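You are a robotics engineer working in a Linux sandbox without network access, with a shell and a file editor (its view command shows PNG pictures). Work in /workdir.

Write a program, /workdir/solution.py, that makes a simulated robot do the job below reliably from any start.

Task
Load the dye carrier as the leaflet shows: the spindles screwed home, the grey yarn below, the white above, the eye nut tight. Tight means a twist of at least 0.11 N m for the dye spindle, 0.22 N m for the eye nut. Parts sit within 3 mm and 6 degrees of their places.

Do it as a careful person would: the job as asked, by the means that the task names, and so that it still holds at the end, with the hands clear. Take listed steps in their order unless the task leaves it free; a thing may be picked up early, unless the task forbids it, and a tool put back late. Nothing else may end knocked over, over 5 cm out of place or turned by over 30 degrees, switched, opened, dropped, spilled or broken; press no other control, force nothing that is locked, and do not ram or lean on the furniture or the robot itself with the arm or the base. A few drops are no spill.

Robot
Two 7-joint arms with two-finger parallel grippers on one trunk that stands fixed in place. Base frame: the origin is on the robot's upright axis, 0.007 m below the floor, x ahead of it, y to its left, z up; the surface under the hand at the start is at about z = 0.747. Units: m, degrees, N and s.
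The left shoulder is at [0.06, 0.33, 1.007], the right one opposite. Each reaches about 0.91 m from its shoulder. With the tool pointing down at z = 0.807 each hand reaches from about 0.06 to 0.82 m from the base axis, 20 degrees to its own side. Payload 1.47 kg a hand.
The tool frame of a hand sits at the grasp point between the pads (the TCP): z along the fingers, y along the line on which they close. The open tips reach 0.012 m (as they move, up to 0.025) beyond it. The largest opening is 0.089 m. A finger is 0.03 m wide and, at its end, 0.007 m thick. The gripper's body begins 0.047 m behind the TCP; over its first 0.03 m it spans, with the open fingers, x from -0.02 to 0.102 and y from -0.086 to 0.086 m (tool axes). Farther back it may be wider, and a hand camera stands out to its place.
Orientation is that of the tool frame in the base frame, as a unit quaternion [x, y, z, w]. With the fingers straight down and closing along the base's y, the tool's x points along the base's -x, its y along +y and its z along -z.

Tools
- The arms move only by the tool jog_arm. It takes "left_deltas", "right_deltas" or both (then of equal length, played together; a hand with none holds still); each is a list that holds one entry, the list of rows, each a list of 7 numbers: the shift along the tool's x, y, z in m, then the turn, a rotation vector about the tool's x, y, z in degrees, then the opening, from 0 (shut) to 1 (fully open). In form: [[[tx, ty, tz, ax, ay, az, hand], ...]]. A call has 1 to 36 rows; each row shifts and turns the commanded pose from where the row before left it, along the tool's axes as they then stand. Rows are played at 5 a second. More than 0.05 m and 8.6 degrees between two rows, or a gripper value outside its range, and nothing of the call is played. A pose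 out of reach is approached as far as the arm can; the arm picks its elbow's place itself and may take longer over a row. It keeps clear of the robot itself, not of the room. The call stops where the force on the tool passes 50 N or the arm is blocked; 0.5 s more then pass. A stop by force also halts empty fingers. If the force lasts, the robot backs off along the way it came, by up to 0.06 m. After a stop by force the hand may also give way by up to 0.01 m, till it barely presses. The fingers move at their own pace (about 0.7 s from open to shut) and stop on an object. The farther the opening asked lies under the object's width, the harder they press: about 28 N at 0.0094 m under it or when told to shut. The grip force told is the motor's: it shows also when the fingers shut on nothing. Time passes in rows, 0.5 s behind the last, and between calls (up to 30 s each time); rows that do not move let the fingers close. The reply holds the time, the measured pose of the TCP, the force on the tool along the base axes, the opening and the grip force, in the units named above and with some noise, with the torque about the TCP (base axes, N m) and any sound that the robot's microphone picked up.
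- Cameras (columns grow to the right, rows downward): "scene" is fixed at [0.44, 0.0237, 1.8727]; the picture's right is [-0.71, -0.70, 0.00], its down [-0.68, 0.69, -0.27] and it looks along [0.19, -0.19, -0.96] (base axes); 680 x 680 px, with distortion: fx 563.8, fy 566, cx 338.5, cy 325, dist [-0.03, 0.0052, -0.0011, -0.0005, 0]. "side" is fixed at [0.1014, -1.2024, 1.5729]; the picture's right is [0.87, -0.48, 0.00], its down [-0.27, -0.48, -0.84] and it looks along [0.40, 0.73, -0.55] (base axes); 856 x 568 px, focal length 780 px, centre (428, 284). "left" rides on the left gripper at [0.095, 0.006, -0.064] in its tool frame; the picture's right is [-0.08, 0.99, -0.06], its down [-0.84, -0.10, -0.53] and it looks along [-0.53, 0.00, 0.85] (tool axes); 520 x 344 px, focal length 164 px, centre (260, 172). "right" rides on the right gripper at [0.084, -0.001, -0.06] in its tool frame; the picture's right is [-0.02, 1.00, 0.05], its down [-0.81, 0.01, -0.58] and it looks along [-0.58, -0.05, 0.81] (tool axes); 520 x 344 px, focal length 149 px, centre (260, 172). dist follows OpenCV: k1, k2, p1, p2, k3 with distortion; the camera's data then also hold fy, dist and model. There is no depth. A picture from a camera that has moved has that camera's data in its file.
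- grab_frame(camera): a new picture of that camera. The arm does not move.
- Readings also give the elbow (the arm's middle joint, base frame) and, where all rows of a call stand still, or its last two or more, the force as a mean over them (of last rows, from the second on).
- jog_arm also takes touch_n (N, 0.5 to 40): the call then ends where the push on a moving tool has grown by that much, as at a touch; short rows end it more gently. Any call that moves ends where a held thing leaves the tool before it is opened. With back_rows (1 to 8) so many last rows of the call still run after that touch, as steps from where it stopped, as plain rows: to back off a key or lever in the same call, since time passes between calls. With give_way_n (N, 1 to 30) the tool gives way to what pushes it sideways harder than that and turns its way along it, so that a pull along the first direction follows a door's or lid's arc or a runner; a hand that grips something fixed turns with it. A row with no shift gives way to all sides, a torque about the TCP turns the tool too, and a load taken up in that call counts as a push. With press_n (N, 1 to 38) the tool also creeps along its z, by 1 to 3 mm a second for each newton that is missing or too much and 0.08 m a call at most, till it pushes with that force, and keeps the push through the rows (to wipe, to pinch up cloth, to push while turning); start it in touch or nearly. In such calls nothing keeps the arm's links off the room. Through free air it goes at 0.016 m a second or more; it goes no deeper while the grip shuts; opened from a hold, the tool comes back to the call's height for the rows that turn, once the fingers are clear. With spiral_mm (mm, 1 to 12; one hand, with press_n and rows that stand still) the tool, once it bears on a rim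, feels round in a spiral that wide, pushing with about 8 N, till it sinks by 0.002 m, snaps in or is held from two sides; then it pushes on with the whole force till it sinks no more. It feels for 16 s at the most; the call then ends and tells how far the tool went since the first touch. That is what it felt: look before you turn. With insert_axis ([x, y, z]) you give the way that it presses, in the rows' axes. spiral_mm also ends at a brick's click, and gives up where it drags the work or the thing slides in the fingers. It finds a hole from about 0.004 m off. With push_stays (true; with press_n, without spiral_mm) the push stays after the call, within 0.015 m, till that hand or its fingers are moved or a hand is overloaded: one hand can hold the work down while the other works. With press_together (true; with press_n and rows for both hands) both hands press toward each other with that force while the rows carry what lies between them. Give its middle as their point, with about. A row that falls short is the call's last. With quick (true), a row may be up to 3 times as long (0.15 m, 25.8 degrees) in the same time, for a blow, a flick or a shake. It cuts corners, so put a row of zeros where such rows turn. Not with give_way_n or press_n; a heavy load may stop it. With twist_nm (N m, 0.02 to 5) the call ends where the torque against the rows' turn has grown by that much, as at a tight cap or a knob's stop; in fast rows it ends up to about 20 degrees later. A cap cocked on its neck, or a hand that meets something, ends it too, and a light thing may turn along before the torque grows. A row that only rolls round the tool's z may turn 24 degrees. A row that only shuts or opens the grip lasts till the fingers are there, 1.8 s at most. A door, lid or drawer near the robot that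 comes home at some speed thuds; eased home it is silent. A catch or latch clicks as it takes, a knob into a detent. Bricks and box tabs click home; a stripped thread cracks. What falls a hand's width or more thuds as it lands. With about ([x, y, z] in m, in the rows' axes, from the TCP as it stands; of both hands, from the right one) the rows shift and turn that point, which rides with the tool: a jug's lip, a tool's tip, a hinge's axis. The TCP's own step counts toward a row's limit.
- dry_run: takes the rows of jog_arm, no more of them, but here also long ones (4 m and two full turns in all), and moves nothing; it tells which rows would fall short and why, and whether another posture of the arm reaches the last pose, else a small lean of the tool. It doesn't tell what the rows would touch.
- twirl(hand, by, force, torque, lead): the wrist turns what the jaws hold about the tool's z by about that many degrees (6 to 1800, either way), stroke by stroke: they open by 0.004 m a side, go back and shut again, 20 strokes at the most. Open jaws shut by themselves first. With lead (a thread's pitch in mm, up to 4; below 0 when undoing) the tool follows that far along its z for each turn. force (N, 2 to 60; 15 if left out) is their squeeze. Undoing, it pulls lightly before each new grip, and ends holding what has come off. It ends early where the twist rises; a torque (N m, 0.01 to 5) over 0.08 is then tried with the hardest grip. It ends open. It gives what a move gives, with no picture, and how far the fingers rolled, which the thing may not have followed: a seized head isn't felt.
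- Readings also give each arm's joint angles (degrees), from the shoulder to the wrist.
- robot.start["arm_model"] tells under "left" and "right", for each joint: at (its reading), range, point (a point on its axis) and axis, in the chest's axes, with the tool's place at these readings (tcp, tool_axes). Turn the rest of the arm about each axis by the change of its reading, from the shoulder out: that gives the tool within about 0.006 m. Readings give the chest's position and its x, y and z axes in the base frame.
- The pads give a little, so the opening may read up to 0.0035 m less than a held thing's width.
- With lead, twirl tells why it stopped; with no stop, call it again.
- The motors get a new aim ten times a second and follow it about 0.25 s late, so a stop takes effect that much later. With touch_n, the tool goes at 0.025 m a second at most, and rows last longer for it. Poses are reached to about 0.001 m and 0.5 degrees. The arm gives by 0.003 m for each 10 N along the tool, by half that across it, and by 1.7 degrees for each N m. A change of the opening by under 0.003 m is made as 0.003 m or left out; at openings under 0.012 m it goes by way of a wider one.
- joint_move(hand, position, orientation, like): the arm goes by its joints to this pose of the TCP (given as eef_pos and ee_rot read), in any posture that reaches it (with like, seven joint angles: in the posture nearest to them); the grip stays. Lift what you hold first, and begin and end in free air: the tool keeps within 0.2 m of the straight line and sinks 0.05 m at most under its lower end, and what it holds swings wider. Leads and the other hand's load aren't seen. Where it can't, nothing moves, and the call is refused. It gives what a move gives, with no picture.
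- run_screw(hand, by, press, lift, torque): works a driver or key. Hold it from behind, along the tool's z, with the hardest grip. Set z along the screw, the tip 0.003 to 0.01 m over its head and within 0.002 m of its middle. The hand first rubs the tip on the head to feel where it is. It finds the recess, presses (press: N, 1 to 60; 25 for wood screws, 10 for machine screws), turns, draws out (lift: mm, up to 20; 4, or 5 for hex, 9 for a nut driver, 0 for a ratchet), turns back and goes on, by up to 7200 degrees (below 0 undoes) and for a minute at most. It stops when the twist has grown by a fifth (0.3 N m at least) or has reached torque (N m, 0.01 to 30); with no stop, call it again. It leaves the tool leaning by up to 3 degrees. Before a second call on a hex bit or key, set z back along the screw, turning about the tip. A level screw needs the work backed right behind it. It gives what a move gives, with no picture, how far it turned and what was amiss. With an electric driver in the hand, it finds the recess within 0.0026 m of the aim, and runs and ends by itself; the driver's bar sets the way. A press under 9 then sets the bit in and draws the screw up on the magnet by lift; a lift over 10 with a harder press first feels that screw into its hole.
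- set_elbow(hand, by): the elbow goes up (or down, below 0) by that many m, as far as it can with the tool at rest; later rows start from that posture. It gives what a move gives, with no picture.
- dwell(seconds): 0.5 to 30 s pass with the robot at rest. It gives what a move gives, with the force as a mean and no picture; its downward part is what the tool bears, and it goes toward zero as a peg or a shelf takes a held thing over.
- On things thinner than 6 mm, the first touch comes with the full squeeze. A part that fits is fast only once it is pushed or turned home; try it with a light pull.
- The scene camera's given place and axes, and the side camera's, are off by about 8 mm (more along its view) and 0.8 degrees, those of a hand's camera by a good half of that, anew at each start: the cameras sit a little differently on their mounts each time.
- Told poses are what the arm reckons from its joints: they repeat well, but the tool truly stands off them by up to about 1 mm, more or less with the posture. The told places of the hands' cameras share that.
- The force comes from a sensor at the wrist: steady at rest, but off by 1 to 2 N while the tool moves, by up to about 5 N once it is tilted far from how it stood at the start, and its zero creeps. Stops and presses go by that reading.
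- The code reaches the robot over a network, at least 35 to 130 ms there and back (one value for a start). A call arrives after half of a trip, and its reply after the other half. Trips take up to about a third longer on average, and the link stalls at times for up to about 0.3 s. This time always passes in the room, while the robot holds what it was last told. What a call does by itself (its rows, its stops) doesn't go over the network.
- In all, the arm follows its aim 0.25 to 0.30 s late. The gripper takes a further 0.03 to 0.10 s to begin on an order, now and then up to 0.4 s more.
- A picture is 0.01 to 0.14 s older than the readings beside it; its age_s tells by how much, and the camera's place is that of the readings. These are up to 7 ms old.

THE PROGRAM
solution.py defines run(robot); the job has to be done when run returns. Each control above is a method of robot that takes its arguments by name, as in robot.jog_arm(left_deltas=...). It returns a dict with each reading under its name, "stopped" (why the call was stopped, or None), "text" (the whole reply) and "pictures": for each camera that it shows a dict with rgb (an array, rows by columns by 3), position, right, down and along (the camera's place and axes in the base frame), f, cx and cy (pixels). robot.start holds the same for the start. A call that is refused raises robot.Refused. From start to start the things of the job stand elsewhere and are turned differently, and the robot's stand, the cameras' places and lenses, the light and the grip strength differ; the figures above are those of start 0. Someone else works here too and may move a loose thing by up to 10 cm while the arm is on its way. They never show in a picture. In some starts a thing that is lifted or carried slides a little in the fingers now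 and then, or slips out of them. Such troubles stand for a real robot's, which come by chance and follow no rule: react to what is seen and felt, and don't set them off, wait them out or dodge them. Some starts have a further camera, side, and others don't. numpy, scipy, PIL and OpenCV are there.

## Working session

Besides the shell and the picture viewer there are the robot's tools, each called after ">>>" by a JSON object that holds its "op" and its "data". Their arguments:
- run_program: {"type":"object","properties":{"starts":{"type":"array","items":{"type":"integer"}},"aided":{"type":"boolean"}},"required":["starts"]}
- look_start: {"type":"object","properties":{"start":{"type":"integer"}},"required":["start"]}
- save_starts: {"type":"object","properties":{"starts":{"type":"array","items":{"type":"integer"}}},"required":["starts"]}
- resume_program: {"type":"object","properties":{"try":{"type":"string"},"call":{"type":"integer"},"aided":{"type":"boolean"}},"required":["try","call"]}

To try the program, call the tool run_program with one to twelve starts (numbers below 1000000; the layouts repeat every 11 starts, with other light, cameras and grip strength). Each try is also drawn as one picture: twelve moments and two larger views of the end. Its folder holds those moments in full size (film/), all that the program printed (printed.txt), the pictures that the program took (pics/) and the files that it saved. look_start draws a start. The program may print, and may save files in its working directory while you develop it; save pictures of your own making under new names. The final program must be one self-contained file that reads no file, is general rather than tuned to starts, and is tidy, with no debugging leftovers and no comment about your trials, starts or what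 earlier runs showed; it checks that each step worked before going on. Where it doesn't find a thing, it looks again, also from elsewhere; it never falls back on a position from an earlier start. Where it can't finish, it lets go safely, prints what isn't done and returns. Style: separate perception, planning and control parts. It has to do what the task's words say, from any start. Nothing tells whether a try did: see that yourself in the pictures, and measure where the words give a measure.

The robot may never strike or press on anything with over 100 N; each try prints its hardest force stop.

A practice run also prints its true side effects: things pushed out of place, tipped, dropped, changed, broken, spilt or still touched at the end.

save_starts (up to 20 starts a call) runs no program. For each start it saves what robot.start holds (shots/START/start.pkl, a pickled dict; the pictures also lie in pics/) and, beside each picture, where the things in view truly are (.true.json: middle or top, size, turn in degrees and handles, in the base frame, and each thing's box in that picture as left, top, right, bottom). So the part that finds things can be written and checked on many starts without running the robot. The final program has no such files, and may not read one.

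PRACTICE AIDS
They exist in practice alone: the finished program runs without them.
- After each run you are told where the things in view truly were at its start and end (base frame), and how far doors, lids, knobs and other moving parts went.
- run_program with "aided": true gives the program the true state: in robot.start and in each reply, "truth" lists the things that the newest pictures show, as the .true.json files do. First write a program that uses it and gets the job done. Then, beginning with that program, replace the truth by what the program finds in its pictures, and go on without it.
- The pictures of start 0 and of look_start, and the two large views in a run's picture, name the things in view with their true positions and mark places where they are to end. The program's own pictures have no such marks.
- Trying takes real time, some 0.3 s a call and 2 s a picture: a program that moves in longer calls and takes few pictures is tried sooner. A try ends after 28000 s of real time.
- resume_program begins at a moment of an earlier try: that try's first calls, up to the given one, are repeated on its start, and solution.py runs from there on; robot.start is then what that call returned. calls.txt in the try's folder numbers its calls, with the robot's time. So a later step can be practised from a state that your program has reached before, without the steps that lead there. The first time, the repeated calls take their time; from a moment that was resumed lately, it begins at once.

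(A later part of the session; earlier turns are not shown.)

```bash
cd /workdir && cat src/30_vision.py
```

```text
# ======================================================================================================================
# Perception: pictures
# ======================================================================================================================

DIRECTIONS = 12
EDGE_CONTRAST = 0.04


class View:
    """One picture with its camera.

    `mount` corrects the camera's told pose, in the camera's own axes.  `blinds` are the hulls of what is known to
    be in the way.  Colours are judged against the table's, `table_tone`.
    """

    def __init__(self, picture, mount=Pose(), blinds=None, table_tone=None):
        u, _, vt = np.linalg.svd(np.column_stack([picture[key] for key in ("right", "down", "along")]))
        self.told = Pose(picture["position"], u @ vt)
        self.mount = mount
        self.focus = np.array([picture["f"], picture.get("fy", picture["f"])], float)
        self.centre = np.array([picture["cx"], picture["cy"]]) - 0.5
        self.distortion = np.array(picture.get("dist", np.zeros(5)), float)
        self.tone = np.log(cv2.GaussianBlur(np.asarray(picture["rgb"], np.float32), (0, 0), 0.7) + 8)
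        self.size = np.array(self.tone.shape[1::-1])
        self.blinds = np.zeros((0, FACETS + 2, 4)) if blinds is None else blinds
        self.table_tone = table_tone

    @property
    def pose(self):
        return self.told @ self.mount

    def bend(self, xy):
        k1, k2, p1, p2, k3 = self.distortion
        x, y = xy[..., 0], xy[..., 1]
        r2 = x * x + y * y
        gain = 1 + r2 * (k1 + r2 * (k2 + r2 * k3))
        return np.stack([x * gain + 2 * p1 * x * y + p2 * (r2 + 2 * x * x),
                         y * gain + 2 * p2 * x * y + p1 * (r2 + 2 * y * y)], -1)

    def project(self, points, mount=None):
        seen = (self.told @ (mount or self.mount)).local(points)
        return self.bend(seen[..., :2] / np.maximum(seen[..., 2:], 1e-3)) * self.focus + self.centre

    def on_plane(self, pixels, z):
        """Where the rays of these pixels meet the level plane at height z."""
        target = xy = (np.asarray(pixels, float) - self.centre) / self.focus
        for _ in range(4):
            xy = xy + target - self.bend(xy)
        pose = self.pose
        rays = np.concatenate([xy, np.ones_like(xy[..., :1])], -1) @ pose.R.T
        return pose.p + rays * (z - pose.p[2]) / np.minimum(rays[..., 2:], -1e-3)

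    def frames(self, pixels, border=3):
        return np.all((pixels >= border) & (pixels < self.size - 1 - border), axis=-1)

    def shows(self, points):
        """Which points are in the picture and behind no blind."""
        return self.frames(self.project(points)) & ~hidden(points, self.pose.p, self.blinds)

    def pixels_per_metre(self, point):
        return self.focus[0] / max(self.pose.local(point)[2], 0.02)

    def tone_at(self, points):
        """The median colour at these points."""
        columns, rows = np.rint(self.project(points[self.shows(points)])).astype(int).T
        return np.median(self.tone[rows, columns], axis=0)

    @cached_property
    def colours(self):
        """For each colour of the kit, how well each pixel matches it, from 0 to 1."""
        r, g, b = np.moveaxis(self.tone - self.table_tone, 2, 0)
        light, red, blue = (r + g + b) / 3, r - g, b - (r + g) / 2
        neutral, core = ramp(blue - 0.7 * red, 0.04, 0.1), ramp(blue, 0.5, 0.7)
        return {
            "table": ramp(np.hypot(red, blue), 0.12, 0.08) * ramp(light, -0.9, -0.7),
            "core": core,
            "orange": ramp(red, 0.24, 0.34) * ramp(blue, -0.2, -0.35),
            "yellow": ramp(red, 0.36, 0.28) * ramp(blue, -0.22, -0.38),
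            "black": ramp(light, -0.55, -0.85) * (1 - core),
            "white": np.maximum(neutral * ramp(light, -0.25, 0.05), core),
            "grey": np.maximum(neutral * ramp(light, 0.1, -0.1), core),
            "steel": neutral * (1 - core),
            "wood": (1 - neutral) * ramp(blue, -0.45, -0.35) * ramp(light, -0.45, -0.2),
            "hole": ramp(cv2.morphologyEx(light, cv2.MORPH_BLACKHAT, disc(6)), 0.25, 0.45),
        }

    @cached_property
    def relief(self):
        """Lightness and two colour differences, in which edges are sought."""
        r, g, b = np.moveaxis(np.exp(self.tone) / 140, 2, 0)
        return np.dstack([(r + g + b) / 3, r - g, 1.5 * (b - (r + g) / 2)])

    @cached_property
    def edges(self):
        """For each direction, how clearly an edge faces that way at or beside each pixel."""
        gx, gy = (cv2.Sobel(self.relief, -1, *order, scale=1 / 8) for order in ((1, 0), (0, 1)))
        xx, xy, yy = (cv2.GaussianBlur((a * b).sum(2), (0, 0), 0.7) for a, b in ((gx, gx), (gx, gy), (gy, gy)))
        strength = np.sqrt(np.hypot(xx - yy, 2 * xy))
        strength = strength ** 2 / (strength ** 2 + (EDGE_CONTRAST / 2) ** 2)
        facing = np.arctan2(2 * xy, xx - yy) / 2
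        maps = [strength * ramp(np.abs(np.cos(facing - np.pi * k / DIRECTIONS)), 0.85, 0.97) for k in range(DIRECTIONS)]
        return np.array([(m + cv2.dilate(m, np.ones((3, 3), np.uint8))) / 2 for m in maps])

    def outline(self, thing, covers=None):
        """The visible outline of a thing: points in its own frame, their pixels, and the normals in the picture."""
        eye = self.pose.p
        local, tangents = thing.kind.shape.outline(thing.pose.local(eye) / thing.scale)
        points = thing.point(local)
        pixels = self.project(points)
        along = self.project(points + 0.0005 * tangents @ thing.pose.R.T) - pixels
        hulls = [thing.hulls(-0.0003), self.blinds] + ([] if covers is None else [covers])
        keep = self.frames(pixels) & ~hidden(points, eye, np.concatenate(hulls))
        return local[keep], pixels[keep], unit(along[keep])[:, ::-1] * (1, -1)

    def silhouette(self, thing, grown=0):
        """The mask of the pixels that a thing covers, grown by so many pixels."""
        mask = np.zeros(self.tone.shape[:2], np.uint8)
        for solid in thing.kind.shape.solids:
            pixels = np.clip(self.project(thing.point(solid.skin)), -2000, 2000)
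            cv2.fillConvexPoly(mask, cv2.convexHull(np.rint(pixels).astype(np.int32)), 1)
        return cv2.dilate(mask, disc(grown)) > 0

    def nearest_edges(self, pixels, normals, reach):
        """How far along each normal the likeliest edge lies, and how clear it is."""
        steps = np.arange(-reach - 1, reach + 1.01, 0.5)
        line = pixels[:, None] + steps[:, None] * normals[:, None]
        aside = normals[:, None, ::-1] * (1, -1)
        profile = np.mean([cv2.remap(self.relief, (line + k * aside).astype(np.float32), None, cv2.INTER_CUBIC,
                                     borderMode=cv2.BORDER_REPLICATE) for k in (-0.8, 0, 0.8)], axis=0)
        slope = norm(profile[:, 2:] - profile[:, :-2])
        before, here, after, steps = slope[:, :-2], slope[:, 1:-1], slope[:, 2:], steps[2:-2]
        merit = np.sqrt(here) * ((here >= before) & (here > after)) * np.exp(-0.7 * (steps / reach) ** 2)
        best = np.arange(len(pixels)), merit.argmax(1)
        before, here, after = before[best], here[best], after[best]
        between = np.clip((before - after) / np.minimum(before - 2 * here + after, -1e-9), -1, 1) / 4
        return steps[best[1]] + between, ramp(here, EDGE_CONTRAST / 4, EDGE_CONTRAST) * (merit[best] > 0)


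def disc(radius):
    return cv2.getStructuringElement(cv2.MORPH_ELLIPSE, (2 * int(radius) + 1,) * 2)


def window_means(maps, layers, pixels, low, high):
    """The mean of the maps at these pixels, for each shift of the pixels from low to high."""
    first = np.rint(pixels).astype(int) + low
    corner, span = first.min(0), high - low + 1
    columns, rows = (np.arange(a, b) for a, b in zip(corner, first.max(0) + span))
    patch = maps[:, np.clip(rows, 0, maps.shape[1] - 1)[:, None], np.clip(columns, 0, maps.shape[2] - 1)]
    total = np.zeros(span[::-1], np.float32)
    for layer, (column, row) in zip(layers, first - corner):
        total += patch[layer, row:row + span[1], column:column + span[0]]
    return total / len(first)


def match(view, thing, paint, low, high, covers=None):
    """Slides a thing's picture by low to high pixels; gives the thing where its edges and `paint` fit best."""
    _, pixels, normals = view.outline(thing, covers)
    skin = thing.skin
    skin = (thing.middle + 0.9 * (skin - thing.middle))[::len(skin) // 100 + 1]
    skin = skin[view.shows(skin)]
    if len(pixels) < 15 or len(skin) < 15:
        return replace(thing, score=0.0)
    some = slice(None, None, len(pixels) // 200 + 1)
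    layers = np.rint(np.arctan2(normals[some, 1], normals[some, 0]) * DIRECTIONS / np.pi).astype(int) % DIRECTIONS
    edge = window_means(view.edges, layers, pixels[some], low, high)
    colour = window_means(paint[None], np.zeros(len(skin), int), view.project(skin), low, high)
    score = edge * np.sqrt(colour)
    row, column = np.unravel_index(score.argmax(), score.shape)
    middle = view.on_plane(view.project(thing.middle) + low + (column, row), thing.middle[2])
    return replace(thing, pose=thing.pose.shifted(middle - thing.middle), score=float(score[row, column]))


def match_near(view, thing, distance, covers=None):
    """Seeks a thing within this distance of where it is thought to be."""
    reach = np.full(2, int(min(distance * view.pixels_per_metre(thing.middle), 70)) + 1)
    return match(view, thing, view.colours[thing.kind.colour], -reach, reach, covers)


@dataclass(frozen=True)
class Slack:
    """How far a fit may expect to be off: along and about three axes, in scale, and in the camera's mount."""
    shift: tuple = (0.01, 0.01, 0)
    turn: tuple = (0, 0, 0)
    scale: float = 0.0
    mount: tuple = (0, 0, 0, 0, 0, 0)

    @property
    def spread(self):
        return np.array([*self.shift, *self.turn, self.scale, *self.mount])


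def fit(views, thing, slack, reaches=(3, 2, 1.5), frame=None, covers=None):
    """Moves a thing till its outline lies on the edges in the views.

    The slack is along the axes of `frame`.  Where it frees the camera's mount, the views get the mount found.
    The thing's score becomes the share of its visible outline that lies on an edge.
    """
    spread, frame = slack.spread, np.eye(3) if frame is None else frame
    free = np.flatnonzero(spread)

    def state(x):
        full = np.zeros(len(spread))
        full[free] = x * spread[free]
        pose = thing.pose.turned(rotation(frame @ full[3:6]), thing.middle).shifted(frame @ full[:3])
        return replace(thing, pose=pose, scale=thing.scale * (1 + full[6])), Pose(full[7:10], rotation(full[10:]))

    def misses(x):
        moved, change = state(x)
        return np.concatenate([((view.project(moved.point(local), mount @ change) - edge) * normals).sum(1)
                               for view, mount, local, edge, normals in pairs])

    x, mounts = np.zeros(len(free)), [view.mount for view in views]
    for reach in reaches:
        pairs, clarity = [], []
        for view, mount in zip(views, mounts):
            local, pixels, normals = view.outline(state(x)[0], covers)
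            if len(local):
                offsets, clear = view.nearest_edges(pixels, normals, reach)
                pairs.append((view, mount, local, pixels + offsets[:, None] * normals, normals))
                clarity.append(clear)
        if sum(map(len, clarity)) < 12:
            return replace(thing, score=0.0)
        clarity, miss = np.concatenate(clarity), misses(x)
        slopes = np.column_stack([(misses(x + 0.01 * way) - miss) / 0.01 for way in np.eye(len(x))])
        step = np.zeros(len(x))
        for _ in range(6):
            weighted = slopes.T * clarity / (1 + ((miss + slopes @ step) / (0.35 * reach)) ** 2)
            step = np.linalg.solve(weighted @ slopes + np.eye(len(x)), -weighted @ miss - x)
        x = x + step
        for view, mount in zip(views, mounts):
            view.mount = mount @ state(x)[1]
    return replace(state(x)[0], score=float(np.mean(clarity * (np.abs(misses(x)) < 1))))
```

```bash
cd /workdir && cat src/40_survey.py
```

```text
# ======================================================================================================================
# Perception: what lies on the table
# ======================================================================================================================

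TABLE_GUESS = 0.742
TABLE_MIDDLE = np.array(list(product(spaced(0.35, 0.85, 0.02), spaced(-0.56, 0.56, 0.02), [TABLE_GUESS])))
SEARCH_ORDER = ((SPACER, WASHER), (WHITE, GREY), (STAR,), (CONE, SPINDLE), (NUT,))
SCALES = (0.93, 0.98, 1.03, 1.08)
LEAST_MATCH = {"steel": 0.36, "wood": 0.36, "grey": 0.42, "white": 0.42, "black": 0.42, "orange": 0.3, "yellow": 0.3}


def blobs(mask, least_area):
    """The masks of the connected patches of at least this area, largest first."""
    _, labels, stats, _ = cv2.connectedComponentsWithStats(mask.astype(np.uint8))
    areas = stats[1:, cv2.CC_STAT_AREA]
    return [labels == 1 + k for k in np.argsort(-areas)[:16] if areas[k] >= least_area]


def round_peak(values, radius):
    """The mask of a disc round the highest value."""
    return cv2.circle(np.zeros(values.shape, np.uint8), cv2.minMaxLoc(values)[3], int(radius), 1, -1)


def best_of(things):
    return max(things, key=lambda thing: thing.score, default=None)


def is_found(thing):
    return thing is not None and thing.score >= LEAST_MATCH[thing.kind.colour]


def is_upright(thing):
    return abs(thing.pose.z[2]) > 0.7


def core_share(view, thing):
    """How much of the middle of a package's upper face has the blue of its core."""
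    face = thing.middle + thing.height / 2 * Z + 0.008 * rim(0.008, EDGE_STEP)
    columns, rows = np.clip(np.rint(view.project(face)).astype(int), 0, view.size - 1).T
    return float(view.colours["core"][rows, columns].mean())


def table_corners(view):
    """The corners of the table's top in a picture from above."""
    top = cv2.morphologyEx((view.colours["table"] > 0.5).astype(np.uint8), cv2.MORPH_OPEN, disc(3))
    return cv2.convexHull(cv2.findNonZero(blobs(top, 1)[0].astype(np.uint8)))[:, 0]


class Survey:
    """Finds things in a zone of one picture.  Pixels that one thing explains aren't used again."""

    def __init__(self, view, table, zone):
        self.view, self.table, self.zone = view, table, zone > 0

    def strike_out(self, thing, grown=1):
        self.zone &= ~self.view.silhouette(thing, grown)

    def best_in(self, blob, kind, scale, paint):
        """The thing of this kind that fits best with its middle within the blob's box."""
        left, top, width, height = cv2.boundingRect(blob.astype(np.uint8))
        reach = np.array([width, height]) // 2 + 3
        found = []
        for attitude in kind.attitudes():
            thing = Thing(kind, Pose(R=attitude), scale).resting_on(self.table + (BLOCK_TOP if kind is STAR else 0))
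            middle = self.view.on_plane((left + width / 2, top + height / 2), thing.middle[2])
            thing = match(self.view, thing.at(thing.pose.shifted(middle - thing.middle)), paint, -reach, reach)
            if kind.shape is PACKAGE:
                thing.score *= ramp(core_share(self.view, thing), 0, 0.3) if is_upright(thing) else 0.7
            found.append(thing)
        return best_of(found)

    def candidates(self, kind, scale, known):
        """The best thing of a kind in each patch of its colour.  `known` keeps them from call to call."""
        view = self.view
        paint = view.colours[kind.colour] * self.zone
        sample = Thing(kind, Pose(view.on_plane(view.centre, self.table)), scale)
        mask = cv2.morphologyEx((paint > 0.5).astype(np.uint8), cv2.MORPH_CLOSE, disc(2))
        for patch in blobs(mask, 0.15 * view.silhouette(sample).sum()):
            key = kind, np.flatnonzero(patch).tobytes()
            if key not in known:
                known[key] = self.best_in(patch, kind, scale, paint)
            yield known[key]

    def find(self, wanted, scale):
        """The things whose kinds are listed (one entry for each thing), the best matches first."""
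        wanted, found, known = list(wanted), [], {}
        while wanted:
            best = best_of(thing for kind in dict.fromkeys(wanted) for thing in self.candidates(kind, scale, known))
            if not is_found(best):
                break
            found.append(replace(best))
            wanted.remove(best.kind)
            self.strike_out(best)
            best.score = 0.0
        return found

    def find_large(self, kind, blob, paint, scales=SCALES):
        """A large thing, with its size."""
        sized = [fit([self.view], self.best_in(blob, kind, scale, paint), Slack(turn=(0, 0, 5), scale=0.05), (5, 3, 2))
                 for scale in scales]
        thing = best_of(replace(thing, score=match_near(self.view, thing, 0).score) for thing in sized)
        if not is_found(thing):
            return None
        self.strike_out(thing)
        return thing

    def find_base(self, kind=BASE, scales=SCALES):
        paint = self.view.colours["steel"] * self.zone
        radius = PLATE_RADIUS * self.view.pixels_per_metre(TABLE_MIDDLE.mean(0))
        inner, outer = (disc(share * radius).astype(np.float32) for share in (1.0, 1.35))
        inside, within = (cv2.filter2D(paint, -1, kernel) for kernel in (inner, outer))
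        roundness = inside / inner.sum() - (within - inside) / (outer.sum() - inner.sum())
        return self.find_large(kind, round_peak(roundness, radius / 2), paint, scales)

    def find_leaflet(self):
        paint = self.view.colours["steel"]
        side = int(0.2 * self.view.pixels_per_metre(TABLE_MIDDLE.mean(0)))
        return self.find_large(LEAFLET, round_peak(cv2.blur(paint * self.zone, (side, side)), side), paint)

    def find_wood(self, kind, blob):
        """Wood may have the table's colour, so it is sought by its edges."""
        thing = self.best_in(blob, kind, 1.0, self.view.colours["wood"])
        return fit([self.view], thing, Slack(turn=(0, 0, 3), scale=0.04)) if is_found(thing) else None

    def find_block(self, star):
        near = cv2.circle(np.zeros(self.zone.shape, np.uint8), np.rint(self.view.project(star.middle)).astype(int),
                          int(0.03 * self.view.pixels_per_metre(star.middle)), 1, -1)
        paint = np.maximum(self.view.colours["wood"], self.view.silhouette(star))
        return self.best_in(near, BLOCK, star.scale, paint)

    def find_rack(self):
        holes = ((self.view.colours["hole"] > 0.5) & self.zone).astype(np.uint8)
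        places = blobs(cv2.dilate(holes, disc(0.04 * self.view.pixels_per_metre(TABLE_MIDDLE.mean(0)))), 1)
        racks = filter(None, (self.find_wood(RACK, place) for place in places))
        return best_of(replace(rack, score=match_near(self.view, rack, 0).score) for rack in racks)


class Drift:
    """The error of the places that the overhead camera gives, learnt from things that a hand has seen as well."""
    SPREAD = np.array([0.02, 0.02, 0.015, 0.015])

    def __init__(self):
        self.pairs, self.terms = {}, np.zeros(4)

    def basis(self, place):
        x, y, _ = place - TABLE_MIDDLE.mean(0)
        return np.array([[1, 0, x, -y], [0, 1, y, x], [0, 0, 0, 0]]) * self.SPREAD

    def at(self, place):
        return self.basis(place) @ self.terms

    def learn(self, surveyed, seen):
        self.pairs[tuple(surveyed)] = self.basis(surveyed), level(seen - surveyed)
        bases, errors = map(np.array, zip(*self.pairs.values()))
        weights = np.ones(len(errors))
        for _ in range(5):
            weighted = bases * weights[:, None, None] / 0.003 ** 2
            normal = np.einsum("nij,nik->jk", weighted, bases) + np.eye(4)
            self.terms = np.linalg.solve(normal, np.einsum("nij,ni->j", weighted, errors))
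            weights = 1 / (1 + (norm(bases @ self.terms - errors) / 0.004) ** 2)


class Scene:
    """What is known of the table and the things on it."""

    def __init__(self):
        self.table = TABLE_GUESS
        self.corners = None
        self.base = None
        self.base_measured = False
        self.mounted = []
        self.loose = []
        self.fixtures = {}
        self.drift = Drift()
        self.surveyed = {}
        self.unseen = set()

    @property
    def scale(self):
        return self.base.scale

    @property
    def on_base(self):
        return [thing.at(self.base.pose @ thing.pose) for thing in self.mounted]

    def things(self, but=()):
        everything = [self.base, *self.on_base, *self.loose, *self.fixtures.values()]
        return [thing for thing in everything if thing is not None and thing not in but]

    def cloud(self, but=()):
        return np.vstack([np.zeros((0, 3))] + [thing.skin for thing in self.things(but)])

    def covers(self, target):
        """The hulls of the neighbours that may hide some of a thing."""
        near = [thing.hulls(-0.0003) for thing in self.things([target])
                if norm(thing.middle - target.middle) < thing.extent + target.extent + 0.02]
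        return np.concatenate(near) if near else None

    def edge_distance(self, point):
        """How far inside the table's edge a point is."""
        return cv2.pointPolygonTest(self.corners[:, :2].astype(np.float32), tuple(map(float, point[:2])), True)

    def floor_under(self, thing, tolerance):
        """The height of the table, the block or the base's plate if the thing lies on it, else of its own foot."""
        foot, floors = thing.skin[:, 2].min(), [self.table]
        if thing.kind is STAR:
            floors.append(self.table + BLOCK_TOP * self.scale)
        if norm(level(thing.middle - self.base.middle)) < self.base.radius and thing.kind.shape is not self.base.kind.shape:
            floors.append(self.table + PLATE_TOP * self.scale)
        floor = min(floors, key=lambda z: abs(z - foot))
        return floor if foot - floor < tolerance else foot

    def forget_survey(self, thing):
        self.surveyed.pop(thing, None)
        self.unseen.discard(thing)

    def take(self, thing):
        self.forget_survey(thing)
        self.loose.remove(thing)

    def set_table(self, z):
        for thing in [self.base, *self.loose, *self.fixtures.values()]:
            thing.pose = thing.pose.shifted((z - self.table) * Z)
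        self.table = z

    def correct_unseen(self):
        for thing in self.unseen:
            place = self.surveyed[thing]
            thing.pose = thing.pose.shifted(place + self.drift.at(place) + (self.table - TABLE_GUESS) * Z - thing.middle)

    def read_overhead(self, view):
        """Finds everything anew in a picture from above that no arm is in."""
        corners = table_corners(view)
        survey = Survey(view, TABLE_GUESS, cv2.fillConvexPoly(np.zeros(view.size[::-1], np.uint8), corners, 1))
        leaflet = survey.find_leaflet()
        if self.base_measured:
            self.follow_base(survey)
        else:
            self.base = survey.find_base()
        if self.base is None:
            return
        self.corners = view.on_plane(corners, TABLE_GUESS)
        self.loose = [thing for kinds in SEARCH_ORDER for thing in survey.find(self.wanted(kinds), self.scale)]
        fixtures = list(filter(None, [leaflet, survey.find_rack()]))
        if BLOCK not in self.fixtures:
            fixtures += filter(None, [survey.find_block(thing) for thing in self.loose if thing.kind is STAR])
        self.fixtures.update({thing.kind: thing for thing in fixtures})
        fresh = self.loose + fixtures + ([] if self.base_measured else [self.base])
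        self.surveyed = {thing: thing.middle for thing in fresh}
        self.unseen = set(fresh)
        self.correct_unseen()

    def follow_base(self, survey):
        """Strikes the base and its parts out of a survey, and notices if it has been moved."""
        view, base = survey.view, self.base
        to_picture = (TABLE_GUESS - self.table) * Z - self.drift.at(base.middle)
        seen = match_near(view, base.at(base.pose.shifted(to_picture)), 0.012)
        found = Survey(view, TABLE_GUESS, survey.zone).find_base(base.kind, (self.scale,))
        if found is not None and norm(level(found.middle - seen.middle)) > 0.012 and found.score > seen.score:
            yaw = bearing(base.pose.x) + wrapped(bearing(found.pose.x) - bearing(base.pose.x), 120)
            seen = found.at(Pose(found.pose.p, rotation(yaw * Z)))
            base.pose = seen.pose.shifted(-to_picture)
        for thing in [seen] + [thing.at(seen.pose @ thing.pose) for thing in self.mounted]:
            survey.strike_out(thing, 4)

    def wanted(self, kinds):
        """One entry for each part of these kinds that isn't mounted yet."""
        return [kind for kind in kinds for _ in range(kind.count - sum(thing.kind is kind for thing in self.mounted))]

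    def locate(self, view, thing, distance, tolerance):
        """Seeks a thing near its place in a hand's picture.  `tolerance` is how far off heights may seem in it."""
        covers = self.covers(thing)
        turns = range(-30, 31, 10) if thing.kind is NUT else (0,) if len(thing.kind.rests[0][1]) == 1 else (-3, 0, 3)
        found = best_of(match_near(view, thing.at(thing.pose.turned(rotation(turn * Z), thing.middle)), distance, covers)
                        for turn in turns)
        if not is_found(found):
            return None
        lean = 0 if is_upright(thing) else 15 if thing.kind is NUT else 4
        found = fit([view], found, Slack((0.004, 0.004, 0.008), (lean, lean, 5)), (4, 3, 2, 1.5), covers=covers)
        sight = found.middle - view.pose.p
        drop = self.floor_under(found, tolerance) - found.skin[:, 2].min()
        return found.at(found.pose.shifted(sight * drop / sight[2]))

    def read_close(self, view, target, tolerance):
        """Brings the target and its neighbours up to date from a hand's picture.  Tells whether the target is there."""
        near = [thing for thing in [*self.loose, *self.fixtures.values()] if thing is not target
                and thing.kind is not LEAFLET and norm(thing.middle - target.middle) < thing.extent + target.extent + 0.08]
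        for thing in [target] + [thing for thing in near if view.shows(thing.skin[::10]).mean() > 0.7]:
            distance = 0.05 if not self.drift.pairs else 0.02 if thing in self.unseen or thing is target else 0.01
            found = self.locate(view, thing, distance, tolerance)
            if found is None and thing is target:
                return False
            if found is not None:
                thing.pose, thing.score = found.pose, found.score
                self.unseen.discard(thing)
                if thing in self.surveyed:
                    self.drift.learn(self.surveyed[thing], thing.middle)
                    self.correct_unseen()
        return True

    def read_base(self, view, held=None):
        """Brings the base's place up to date from a calibrated hand's picture.  Tells whether it is there."""
        base, best = self.base, None
        for start in (base, match_near(view, base, 0.03)):
            covers = [thing.at(start.pose @ thing.pose).hulls(0.001) for thing in self.mounted if thing.kind is not SPINDLE]
            covers += [] if held is None else [held.hulls(0.002)]
            found = fit([view], start, Slack((0.003, 0.003, 0), (0, 0, 2)), (5, 3, 2, 1.5, 1.5),
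                        covers=np.concatenate(covers) if covers else None)
            best = found if best is None or found.score > best.score + 0.1 else best
        if best.score > 0.55:
            base.pose, base.score = best.pose, best.score
        return best.score > 0.55


def read_load(view, held, tool):
    """Where a held thing sits between the pads, along which it may have slid and turned."""
    return fit([view], held, Slack((0.002, 0, 0.001), (0, 2, 0)), (4, 3, 2, 1.5), tool.R)


def height_on_peg(view, thing, covers):
    """How far above its place a part sits on its peg, or None if it isn't there."""
    paint, still = view.colours[thing.kind.colour], np.ones(2, int)
    rises = spaced(-0.006, 0.05, 0.002)
    scores = [match(view, thing.at(thing.pose.shifted(rise * Z)), paint, -still, still, covers).score for rise in rises]
    return rises[np.argmax(scores)] if max(scores) >= LEAST_MATCH[thing.kind.colour] else None
```

```bash
cd /workdir && cat src/50_arm.py src/70_hand.py
```

```text
# ======================================================================================================================
# Planning: the arms and the room that they need
# ======================================================================================================================

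FULL_WIDTH = 0.0888
PAD_HALF = 0.015
PALM = 0.047
WRIST = 0.247
LIMIT_MARGIN = np.array([5, 5, 5, 5, 5, 5, 6])
JOINT_EASE = np.array([1, 1, 0.25, 1, 0.7, 1, 1])
LIMB_RADII = (0.065, 0.06, 0.048)
FAR = 0.05


def finger_tip(width):
    """How far beyond the TCP the fingers end; they swing forward as they close."""
    return np.sqrt(0.055 ** 2 - (width / 2 - 0.0089) ** 2) - 0.030


def gripper_boxes(width):
    """The low and high corners of the boxes that hold the fingers and the body, in the tool's frame."""
    tip, side = finger_tip(width), width / 2
    finger = np.array([[(-PAD_HALF, side, tip - 0.018), (PAD_HALF, side + 0.0075, tip)],
                       [(-0.016, side, tip - 0.045), (0.016, side + 0.016, tip - 0.018)],
                       [(-0.019, side, tip - 0.062), (0.019, side + 0.032, tip - 0.045)],
                       [(-0.022, side, -0.095), (0.022, 0.058 + 0.37 * width, tip - 0.062)]])
    body = np.array([[(-0.024, -0.055, -0.065), (0.024, 0.055, -PALM)],
                     [(-0.030, -0.058, -0.085), (0.030, 0.058, -0.065)],
                     [(-0.041, -0.058, -0.160), (0.041, 0.058, -0.085)],
                     [(-0.058, -0.022, -0.130), (0.0, 0.022, -0.082)]])
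    return np.concatenate([finger, np.sort(finger * (1, -1, 1), axis=1), body])


def box_distances(boxes, points):
    """The distance of each point from the nearest box; below zero inside."""
    out = np.abs(points[:, None] - boxes.mean(1)) - (boxes[:, 1] - boxes[:, 0]) / 2
    return (norm(np.maximum(out, 0)) + np.minimum(out.max(2), 0)).min(1)


def lowest(boxes, pose):
    """The height of the boxes' lowest corner."""
    return pose.p[2] + (boxes * pose.R[2]).min(1).sum(1).min()


def segment_distances(points, a, b):
    share = np.clip((points - a) @ (b - a) / max((b - a) @ (b - a), 1e-12), 0, 1)
    return norm(points - a - share[:, None] * (b - a))


class Arm:
    """The kinematics and the bulk of one arm.  Postures are seven joint angles."""

    def __init__(self, side, start):
        model = start["arm_model"][side]
        chest = Pose(start["chest position"], np.transpose(start["chest axes"]))
        x, _, z = np.array(model["tool_axes"])
        self.rest = np.array(model["at"])
        self.low, self.high = np.transpose(model["range"]) + np.array([LIMIT_MARGIN, -LIMIT_MARGIN])
        self.points, self.axes = chest.apply(model["point"]), unit(np.array(model["axis"]) @ chest.R.T)
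        self.tool = chest @ Pose(model["tcp"], axes(z, x))
        self.shoulder = self.points[0]
        self.outward = np.sign(self.shoulder[1])
        self.roll_sign = np.sign(self.axes[6] @ self.tool.z)
        picture = start["pictures"][side]
        camera = self.tool.local(np.array(picture["position"]) - 0.018 * np.array(picture["along"]))
        self.camera_boxes = np.array([[camera - 0.025, camera + 0.025],
                                      [(0.03, -0.018, -0.145), (camera[0], 0.018, camera[2] - 0.008)]])

    def chain(self, posture):
        """A point on each joint's axis, the axes, and the tool's pose."""
        R, p, points, turns = np.eye(3), np.zeros(3), [], []
        for point, axis, angle in zip(self.points, self.axes, posture - self.rest):
            points.append(R @ point + p)
            turns.append(R @ axis)
            R = R @ rotation(axis * angle)
            p = points[-1] - R @ point
        return np.array(points), np.array(turns), Pose(p, R) @ self.tool

    def pose(self, posture):
        return self.chain(posture)[2]

    def may_reach(self, pose):
        """A quick test that rules out poses that are surely too far."""
        return norm(pose.p - WRIST * pose.z - self.shoulder) < 0.725

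    def solve(self, pose, posture):
        """The posture near this one that reaches the pose, or None."""
        if not self.may_reach(pose):
            return None
        for _ in range(30):
            points, turns, tool = self.chain(posture)
            miss = np.concatenate([pose.p - tool.p, 0.3 * np.radians(rotation_vector(pose.R @ tool.R.T))])
            if norm(miss) < 2e-4:
                return posture
            slopes = np.vstack([np.cross(turns, tool.p - points).T, 0.3 * turns.T]) * JOINT_EASE
            damping = (2e-5 + 0.05 * miss @ miss) * np.eye(6)
            step = np.degrees(JOINT_EASE * (slopes.T @ np.linalg.solve(slopes @ slopes.T + damping, miss)))
            posture = np.clip(posture + step * min(1, 25 / np.abs(step).max()), self.low, self.high)
        return None

    def posture(self, pose):
        """A posture with the elbow up that reaches the pose, or None."""
        wrist = pose.p - 0.2 * pose.z - self.shoulder
        for forearm in (0, 70, -70) if pose.z[2] > -0.9 else (0,):
            seed = np.array([bearing(wrist) * self.axes[0][2], 25, 0, 95, forearm, 60, 0.0])
            tool = self.pose(seed)
            seed[6] = self.roll_sign * bearing(pose.x @ swing(tool.z, pose.z) @ tool.R)
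            posture = self.solve(pose, seed)
            if posture is not None:
                return posture
        return None

    def follow(self, posture, poses):
        """The postures on straight lines through these poses, or None where the arm can't follow them smoothly."""
        postures = [posture]
        for before, after in zip([self.pose(posture), *poses], poses):
            distance, angle = before.gap(after)
            for share in spaced(0, 1, 1 / max(distance / 0.025, angle / 15, 1))[1:]:
                posture = self.solve(before.toward(after, share), postures[-1])
                if posture is None or np.abs(posture - postures[-1]).max() > 30:
                    return None
                postures.append(posture)
        return postures

    def keeps_near_line(self, first, last):
        """Whether the tool neither strays nor sags much when the joints go evenly from one posture to another."""
        a, middle, b = (self.pose(posture).p for posture in (first, (first + last) / 2, last))
        return segment_distances(middle[None], a, b)[0] < 0.15 and middle[2] > min(a[2], b[2]) - 0.035

    def roll_room(self, posture):
        """How far the tool can roll backward (below zero) and forward from a posture."""
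        return np.sort(self.roll_sign * (np.array([self.low[6], self.high[6]]) - posture[6]))

    def boxes(self, width):
        return np.concatenate([gripper_boxes(width), self.camera_boxes])

    def skin(self, width):
        return np.vstack([Box(low, high, step=0.015).skin for low, high in self.boxes(width)])

    def hand_clearance(self, pose, width, cloud):
        """How far the gripper is from the nearest point, up to FAR."""
        boxes, points = self.boxes(width), pose.local(cloud)
        near = np.all((points > boxes.min((0, 1)) - FAR) & (points < boxes.max((0, 1)) + FAR), axis=1)
        return box_distances(boxes, points[near]).min(initial=FAR)

    def limb_clearance(self, posture, cloud, table):
        """How far the forearm and the wrist are from the nearest point and the table, up to FAR."""
        points, _, tool = self.chain(posture)
        joints = np.array([points[3], points[4], tool.p - WRIST * tool.z, tool.p - 0.18 * tool.z])
        cloud = cloud[cloud[:, 2] > joints[:, 2].min() - max(LIMB_RADII) - FAR]
        return min(min(segment_distances(cloud, a, b).min(initial=1), a[2] - table, b[2] - table, FAR + radius) - radius
                   for a, b, radius in zip(joints, joints[1:], LIMB_RADII))
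# ======================================================================================================================
# Control: one hand
# ======================================================================================================================

ROW_TIME = 0.2
MOST_ROWS = 36
TURN_PER_ROW = 8.4
ROLL_PER_ROW = 23.5
FAST, SLOW, CREEP = 0.15, 0.025, 0.008


class Mishap(Exception):
    """A step didn't go as it should have."""


class Refusal(Mishap):
    """The robot refused a call, and nothing moved."""


class Link:
    """The robot's controls, and its latest readings."""

    def __init__(self, robot):
        self.robot, self.readings = robot, robot.start

    def call(self, control, **arguments):
        try:
            reply = getattr(self.robot, control)(**arguments)
        except self.robot.Refused as refusal:
            raise Refusal(f"{control} was refused: {refusal}") from refusal
        if "left_eef_pos" in reply:
            self.readings = reply
        return reply

    def picture(self, camera):
        return self.call("grab_frame", camera=camera)["pictures"][camera]


class Hand:
    """Moves one hand and checks the outcome.

    `aim` is the pose last commanded, from which the next rows go on.  `load` is what it holds, in the tool's frame.
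    """

    def __init__(self, side, link):
        self.side, self.link = side, link
        self.arm = Arm(side, link.robot.start)
        self.aim, self.opening = self.pose, self.width
        self.load, self.load_width = None, 0.0
        self.mount, self.calibrated, self.table_tone = Pose(), False, None

    def reading(self, name):
        return np.array(self.link.readings[f"{self.side}_{name}"])

    @property
    def pose(self):
        return Pose(self.reading("eef_pos"), Rotation.from_quat(self.reading("ee_rot")).as_matrix())

    @property
    def posture(self):
        return self.reading("joint angles")

    @property
    def width(self):
        return float(self.reading("width"))

    @property
    def force(self):
        return self.reading("wrist_force")

    @property
    def held(self):
        return self.load.at(self.pose @ self.load.pose)

    @property
    def bulk(self):
        """Points on the gripper and its load."""
        return self.pose.apply(np.vstack([self.arm.skin(self.width)] + ([self.load.skin] if self.load else [])))

    def look(self):
        """A picture from the hand's camera, with the gripper as a blind."""
        hulls = np.array([Box(low, high).hulls[0] for low, high in gripper_boxes(self.width)])
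        blinds = placed_hulls(hulls, self.pose, grown=0.001 if self.calibrated else 0.005)
        view = View(self.link.picture(self.side), self.mount, blinds, self.table_tone)
        if self.table_tone is None:
            self.table_tone = view.table_tone = view.tone_at(TABLE_MIDDLE)
        return view

    def check_load(self):
        if self.load is not None and self.width < self.load_width - 0.006:
            name, self.load = self.load.kind.name, None
            raise Mishap(f"the {name} slipped out of the {self.side} hand")

    def check_arrival(self, stopped, tolerance=0.004):
        distance, angle = self.pose.gap(self.aim)
        if stopped or distance > tolerance or angle > 3:
            self.aim = self.pose
            raise Mishap(f"the {self.side} hand " + (f"was stopped: {stopped}" if stopped else "fell short of its aim"))

    def next_row(self, pose):
        """The row that takes the aim on to a pose.  The aim keeps account of how the robot rounds it."""
        step = self.aim.inverse() @ pose
        shift, turn = np.round(step.p, 4), np.round(rotation_vector(step.R), 2)
        self.aim = self.aim @ Pose(shift, rotation(turn))
        return [float(number) for number in (*shift, *turn, min(self.opening / FULL_WIDTH, 1))]

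    def play(self, poses, **options):
        """Plays one row for each pose; gives the reason for a stop, if there was one."""
        for first in range(0, len(poses), MOST_ROWS):
            path = [self.aim, *poses[first:first + MOST_ROWS]]
            rows = [self.next_row(pose) for pose in path[1:]]
            reply = self.link.call("jog_arm", **{f"{self.side}_deltas": [rows]}, **options)
            if reply["stopped"] and "touch_n" in options:
                way = unit(path[-1].p - path[0].p)
                self.aim = min(path, key=lambda pose: norm(pose.p - self.pose.p))
                self.aim = self.aim.shifted(way * ((self.pose.p - self.aim.p) @ way))
            elif reply["stopped"]:
                self.aim = self.pose
            elif "press_n" in options:
                self.aim = self.aim.at_height(self.pose.p[2])
            self.check_load()
            if reply["stopped"]:
                return reply["stopped"]
        return None

    def line(self, poses, speed):
        """Poses a row apart on straight lines from the aim through these."""
        path = []
        for before, after in zip([self.aim, *poses], poses):
            distance, angle = before.gap(after)
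            count = int(np.ceil(max(distance / (speed * ROW_TIME), angle / TURN_PER_ROW, 1)))
            path += [before.toward(after, (k + 1) / count) for k in range(count)]
        return path

    def move(self, *poses, speed=FAST, tolerance=0.004):
        stopped = self.play(self.line(poses, speed))
        if not stopped and self.pose.gap(self.aim)[0] > 0.0015 and norm(self.force) < 4:
            self.aim = self.pose
            stopped = self.play(self.line(poses[-1:], SLOW))
        self.check_arrival(stopped, tolerance)

    def settle(self, pose):
        """Goes to a pose, and nudges the aim till the tool stands right over or under it."""
        self.move(pose)
        for _ in range(4):
            error = level(pose.p - self.pose.p)
            if norm(error) < 0.0006:
                break
            self.play([self.aim.shifted(0.6 * error)])

    def feel(self, pose, force=3.0, speed=SLOW):
        """Goes toward a pose till something is touched; tells whether it was."""
        stopped = self.play(self.line([pose], speed), touch_n=force)
        if not stopped:
            self.check_arrival(stopped)
        return bool(stopped)

    def is_held_fast(self):
        """Whether the tool stays where it is under a light upward pull."""
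        height = self.pose.p[2]
        self.play(self.line([self.aim.shifted(0.009 * Z)], CREEP), touch_n=8)
        return self.pose.p[2] < height + 0.002

    def turn(self, angle, axis, lead=0.0, rate=TURN_PER_ROW, **options):
        """Turns clockwise, seen from above, about the upright through `axis`, sinking by `lead` in each full turn."""
        angles = spaced(0, angle, rate)[1:]
        return self.play([self.aim.turned(rotation(-a * Z), axis).shifted(-lead * a / 360 * Z) for a in angles], **options)

    def roll(self, angle, lead=0.0, rate=ROLL_PER_ROW, **options):
        """Rolls about the tool's own z, which may go faster than other turns."""
        angles = spaced(0, angle, rate)[1:]
        return self.play([self.aim @ Pose(lead * a / 360 * Z, rotation(a * Z)) for a in angles], **options)

    def twist(self, axis):
        """The clockwise twist that the sensor reads about the upright through a point."""
        return (self.reading("wrist_torque") + np.cross(self.pose.p - axis, self.force))[2]

    def wrench(self, axis, width, torque, arc, step):
        """Grips, and turns step by step till the twist, read at rest, is this torque; tells whether it came to that."""
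        idle = self.twist(axis)
        self.grip(width)
        for _ in range(int(arc / step)):
            self.turn(step, axis)
            if self.twist(axis) - idle > torque:
                self.link.call("dwell", seconds=0.5)
                if self.twist(axis) - idle > torque:
                    return True
        return False

    def joint_move(self, posture):
        """Goes to a posture in one leg; tells whether the robot agreed to."""
        pose = self.arm.pose(posture)
        try:
            reply = self.link.call("joint_move", hand=self.side, position=pose.p.tolist(), like=posture.tolist(),
                                   orientation=Rotation.from_matrix(pose.R).as_quat().tolist())
        except Refusal:
            return False
        self.aim = pose
        self.check_load()
        self.check_arrival(reply["stopped"], 0.008)
        return True

    def swing(self, posture, splits=4):
        """Goes to a posture by the joints, in legs short enough for the robot to accept."""
        first = self.posture
        if np.abs(posture - first).max() < 0.3 or self.arm.keeps_near_line(first, posture) and self.joint_move(posture):
            return
        if splits:
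            self.swing((first + posture) / 2, splits - 1)
            self.swing(posture, splits - 1)
        elif self.feel(self.arm.pose(posture), 8):
            raise Mishap(f"the {self.side} hand met something on its way")

    def open(self, width):
        self.load = None
        width = min(width, FULL_WIDTH)
        if abs(width - self.opening) > 0.001:
            self.opening = width
            self.play([self.aim])

    def grip(self, width, tolerance=0.005):
        """Shuts on something of this width."""
        self.opening = max(width - 0.014, 0) if width > 0.027 else 0.0
        self.play([self.aim])
        self.load_width = self.width
        if abs(self.width + 0.001 - width) > tolerance:
            raise Mishap(f"the {self.side} hand shut to {self.width * 1000:.0f} mm, not on {width * 1000:.0f} mm")

    def hold(self, thing):
        """Notes that this thing is between the pads, which have centred it."""
        load = self.pose.inverse() @ thing.pose
        load = load.turned(swing(load.z, load.z * (1, 0, 1)), np.zeros(3))
        self.load = thing.at(load.shifted(-load.p[1] * Y))
```

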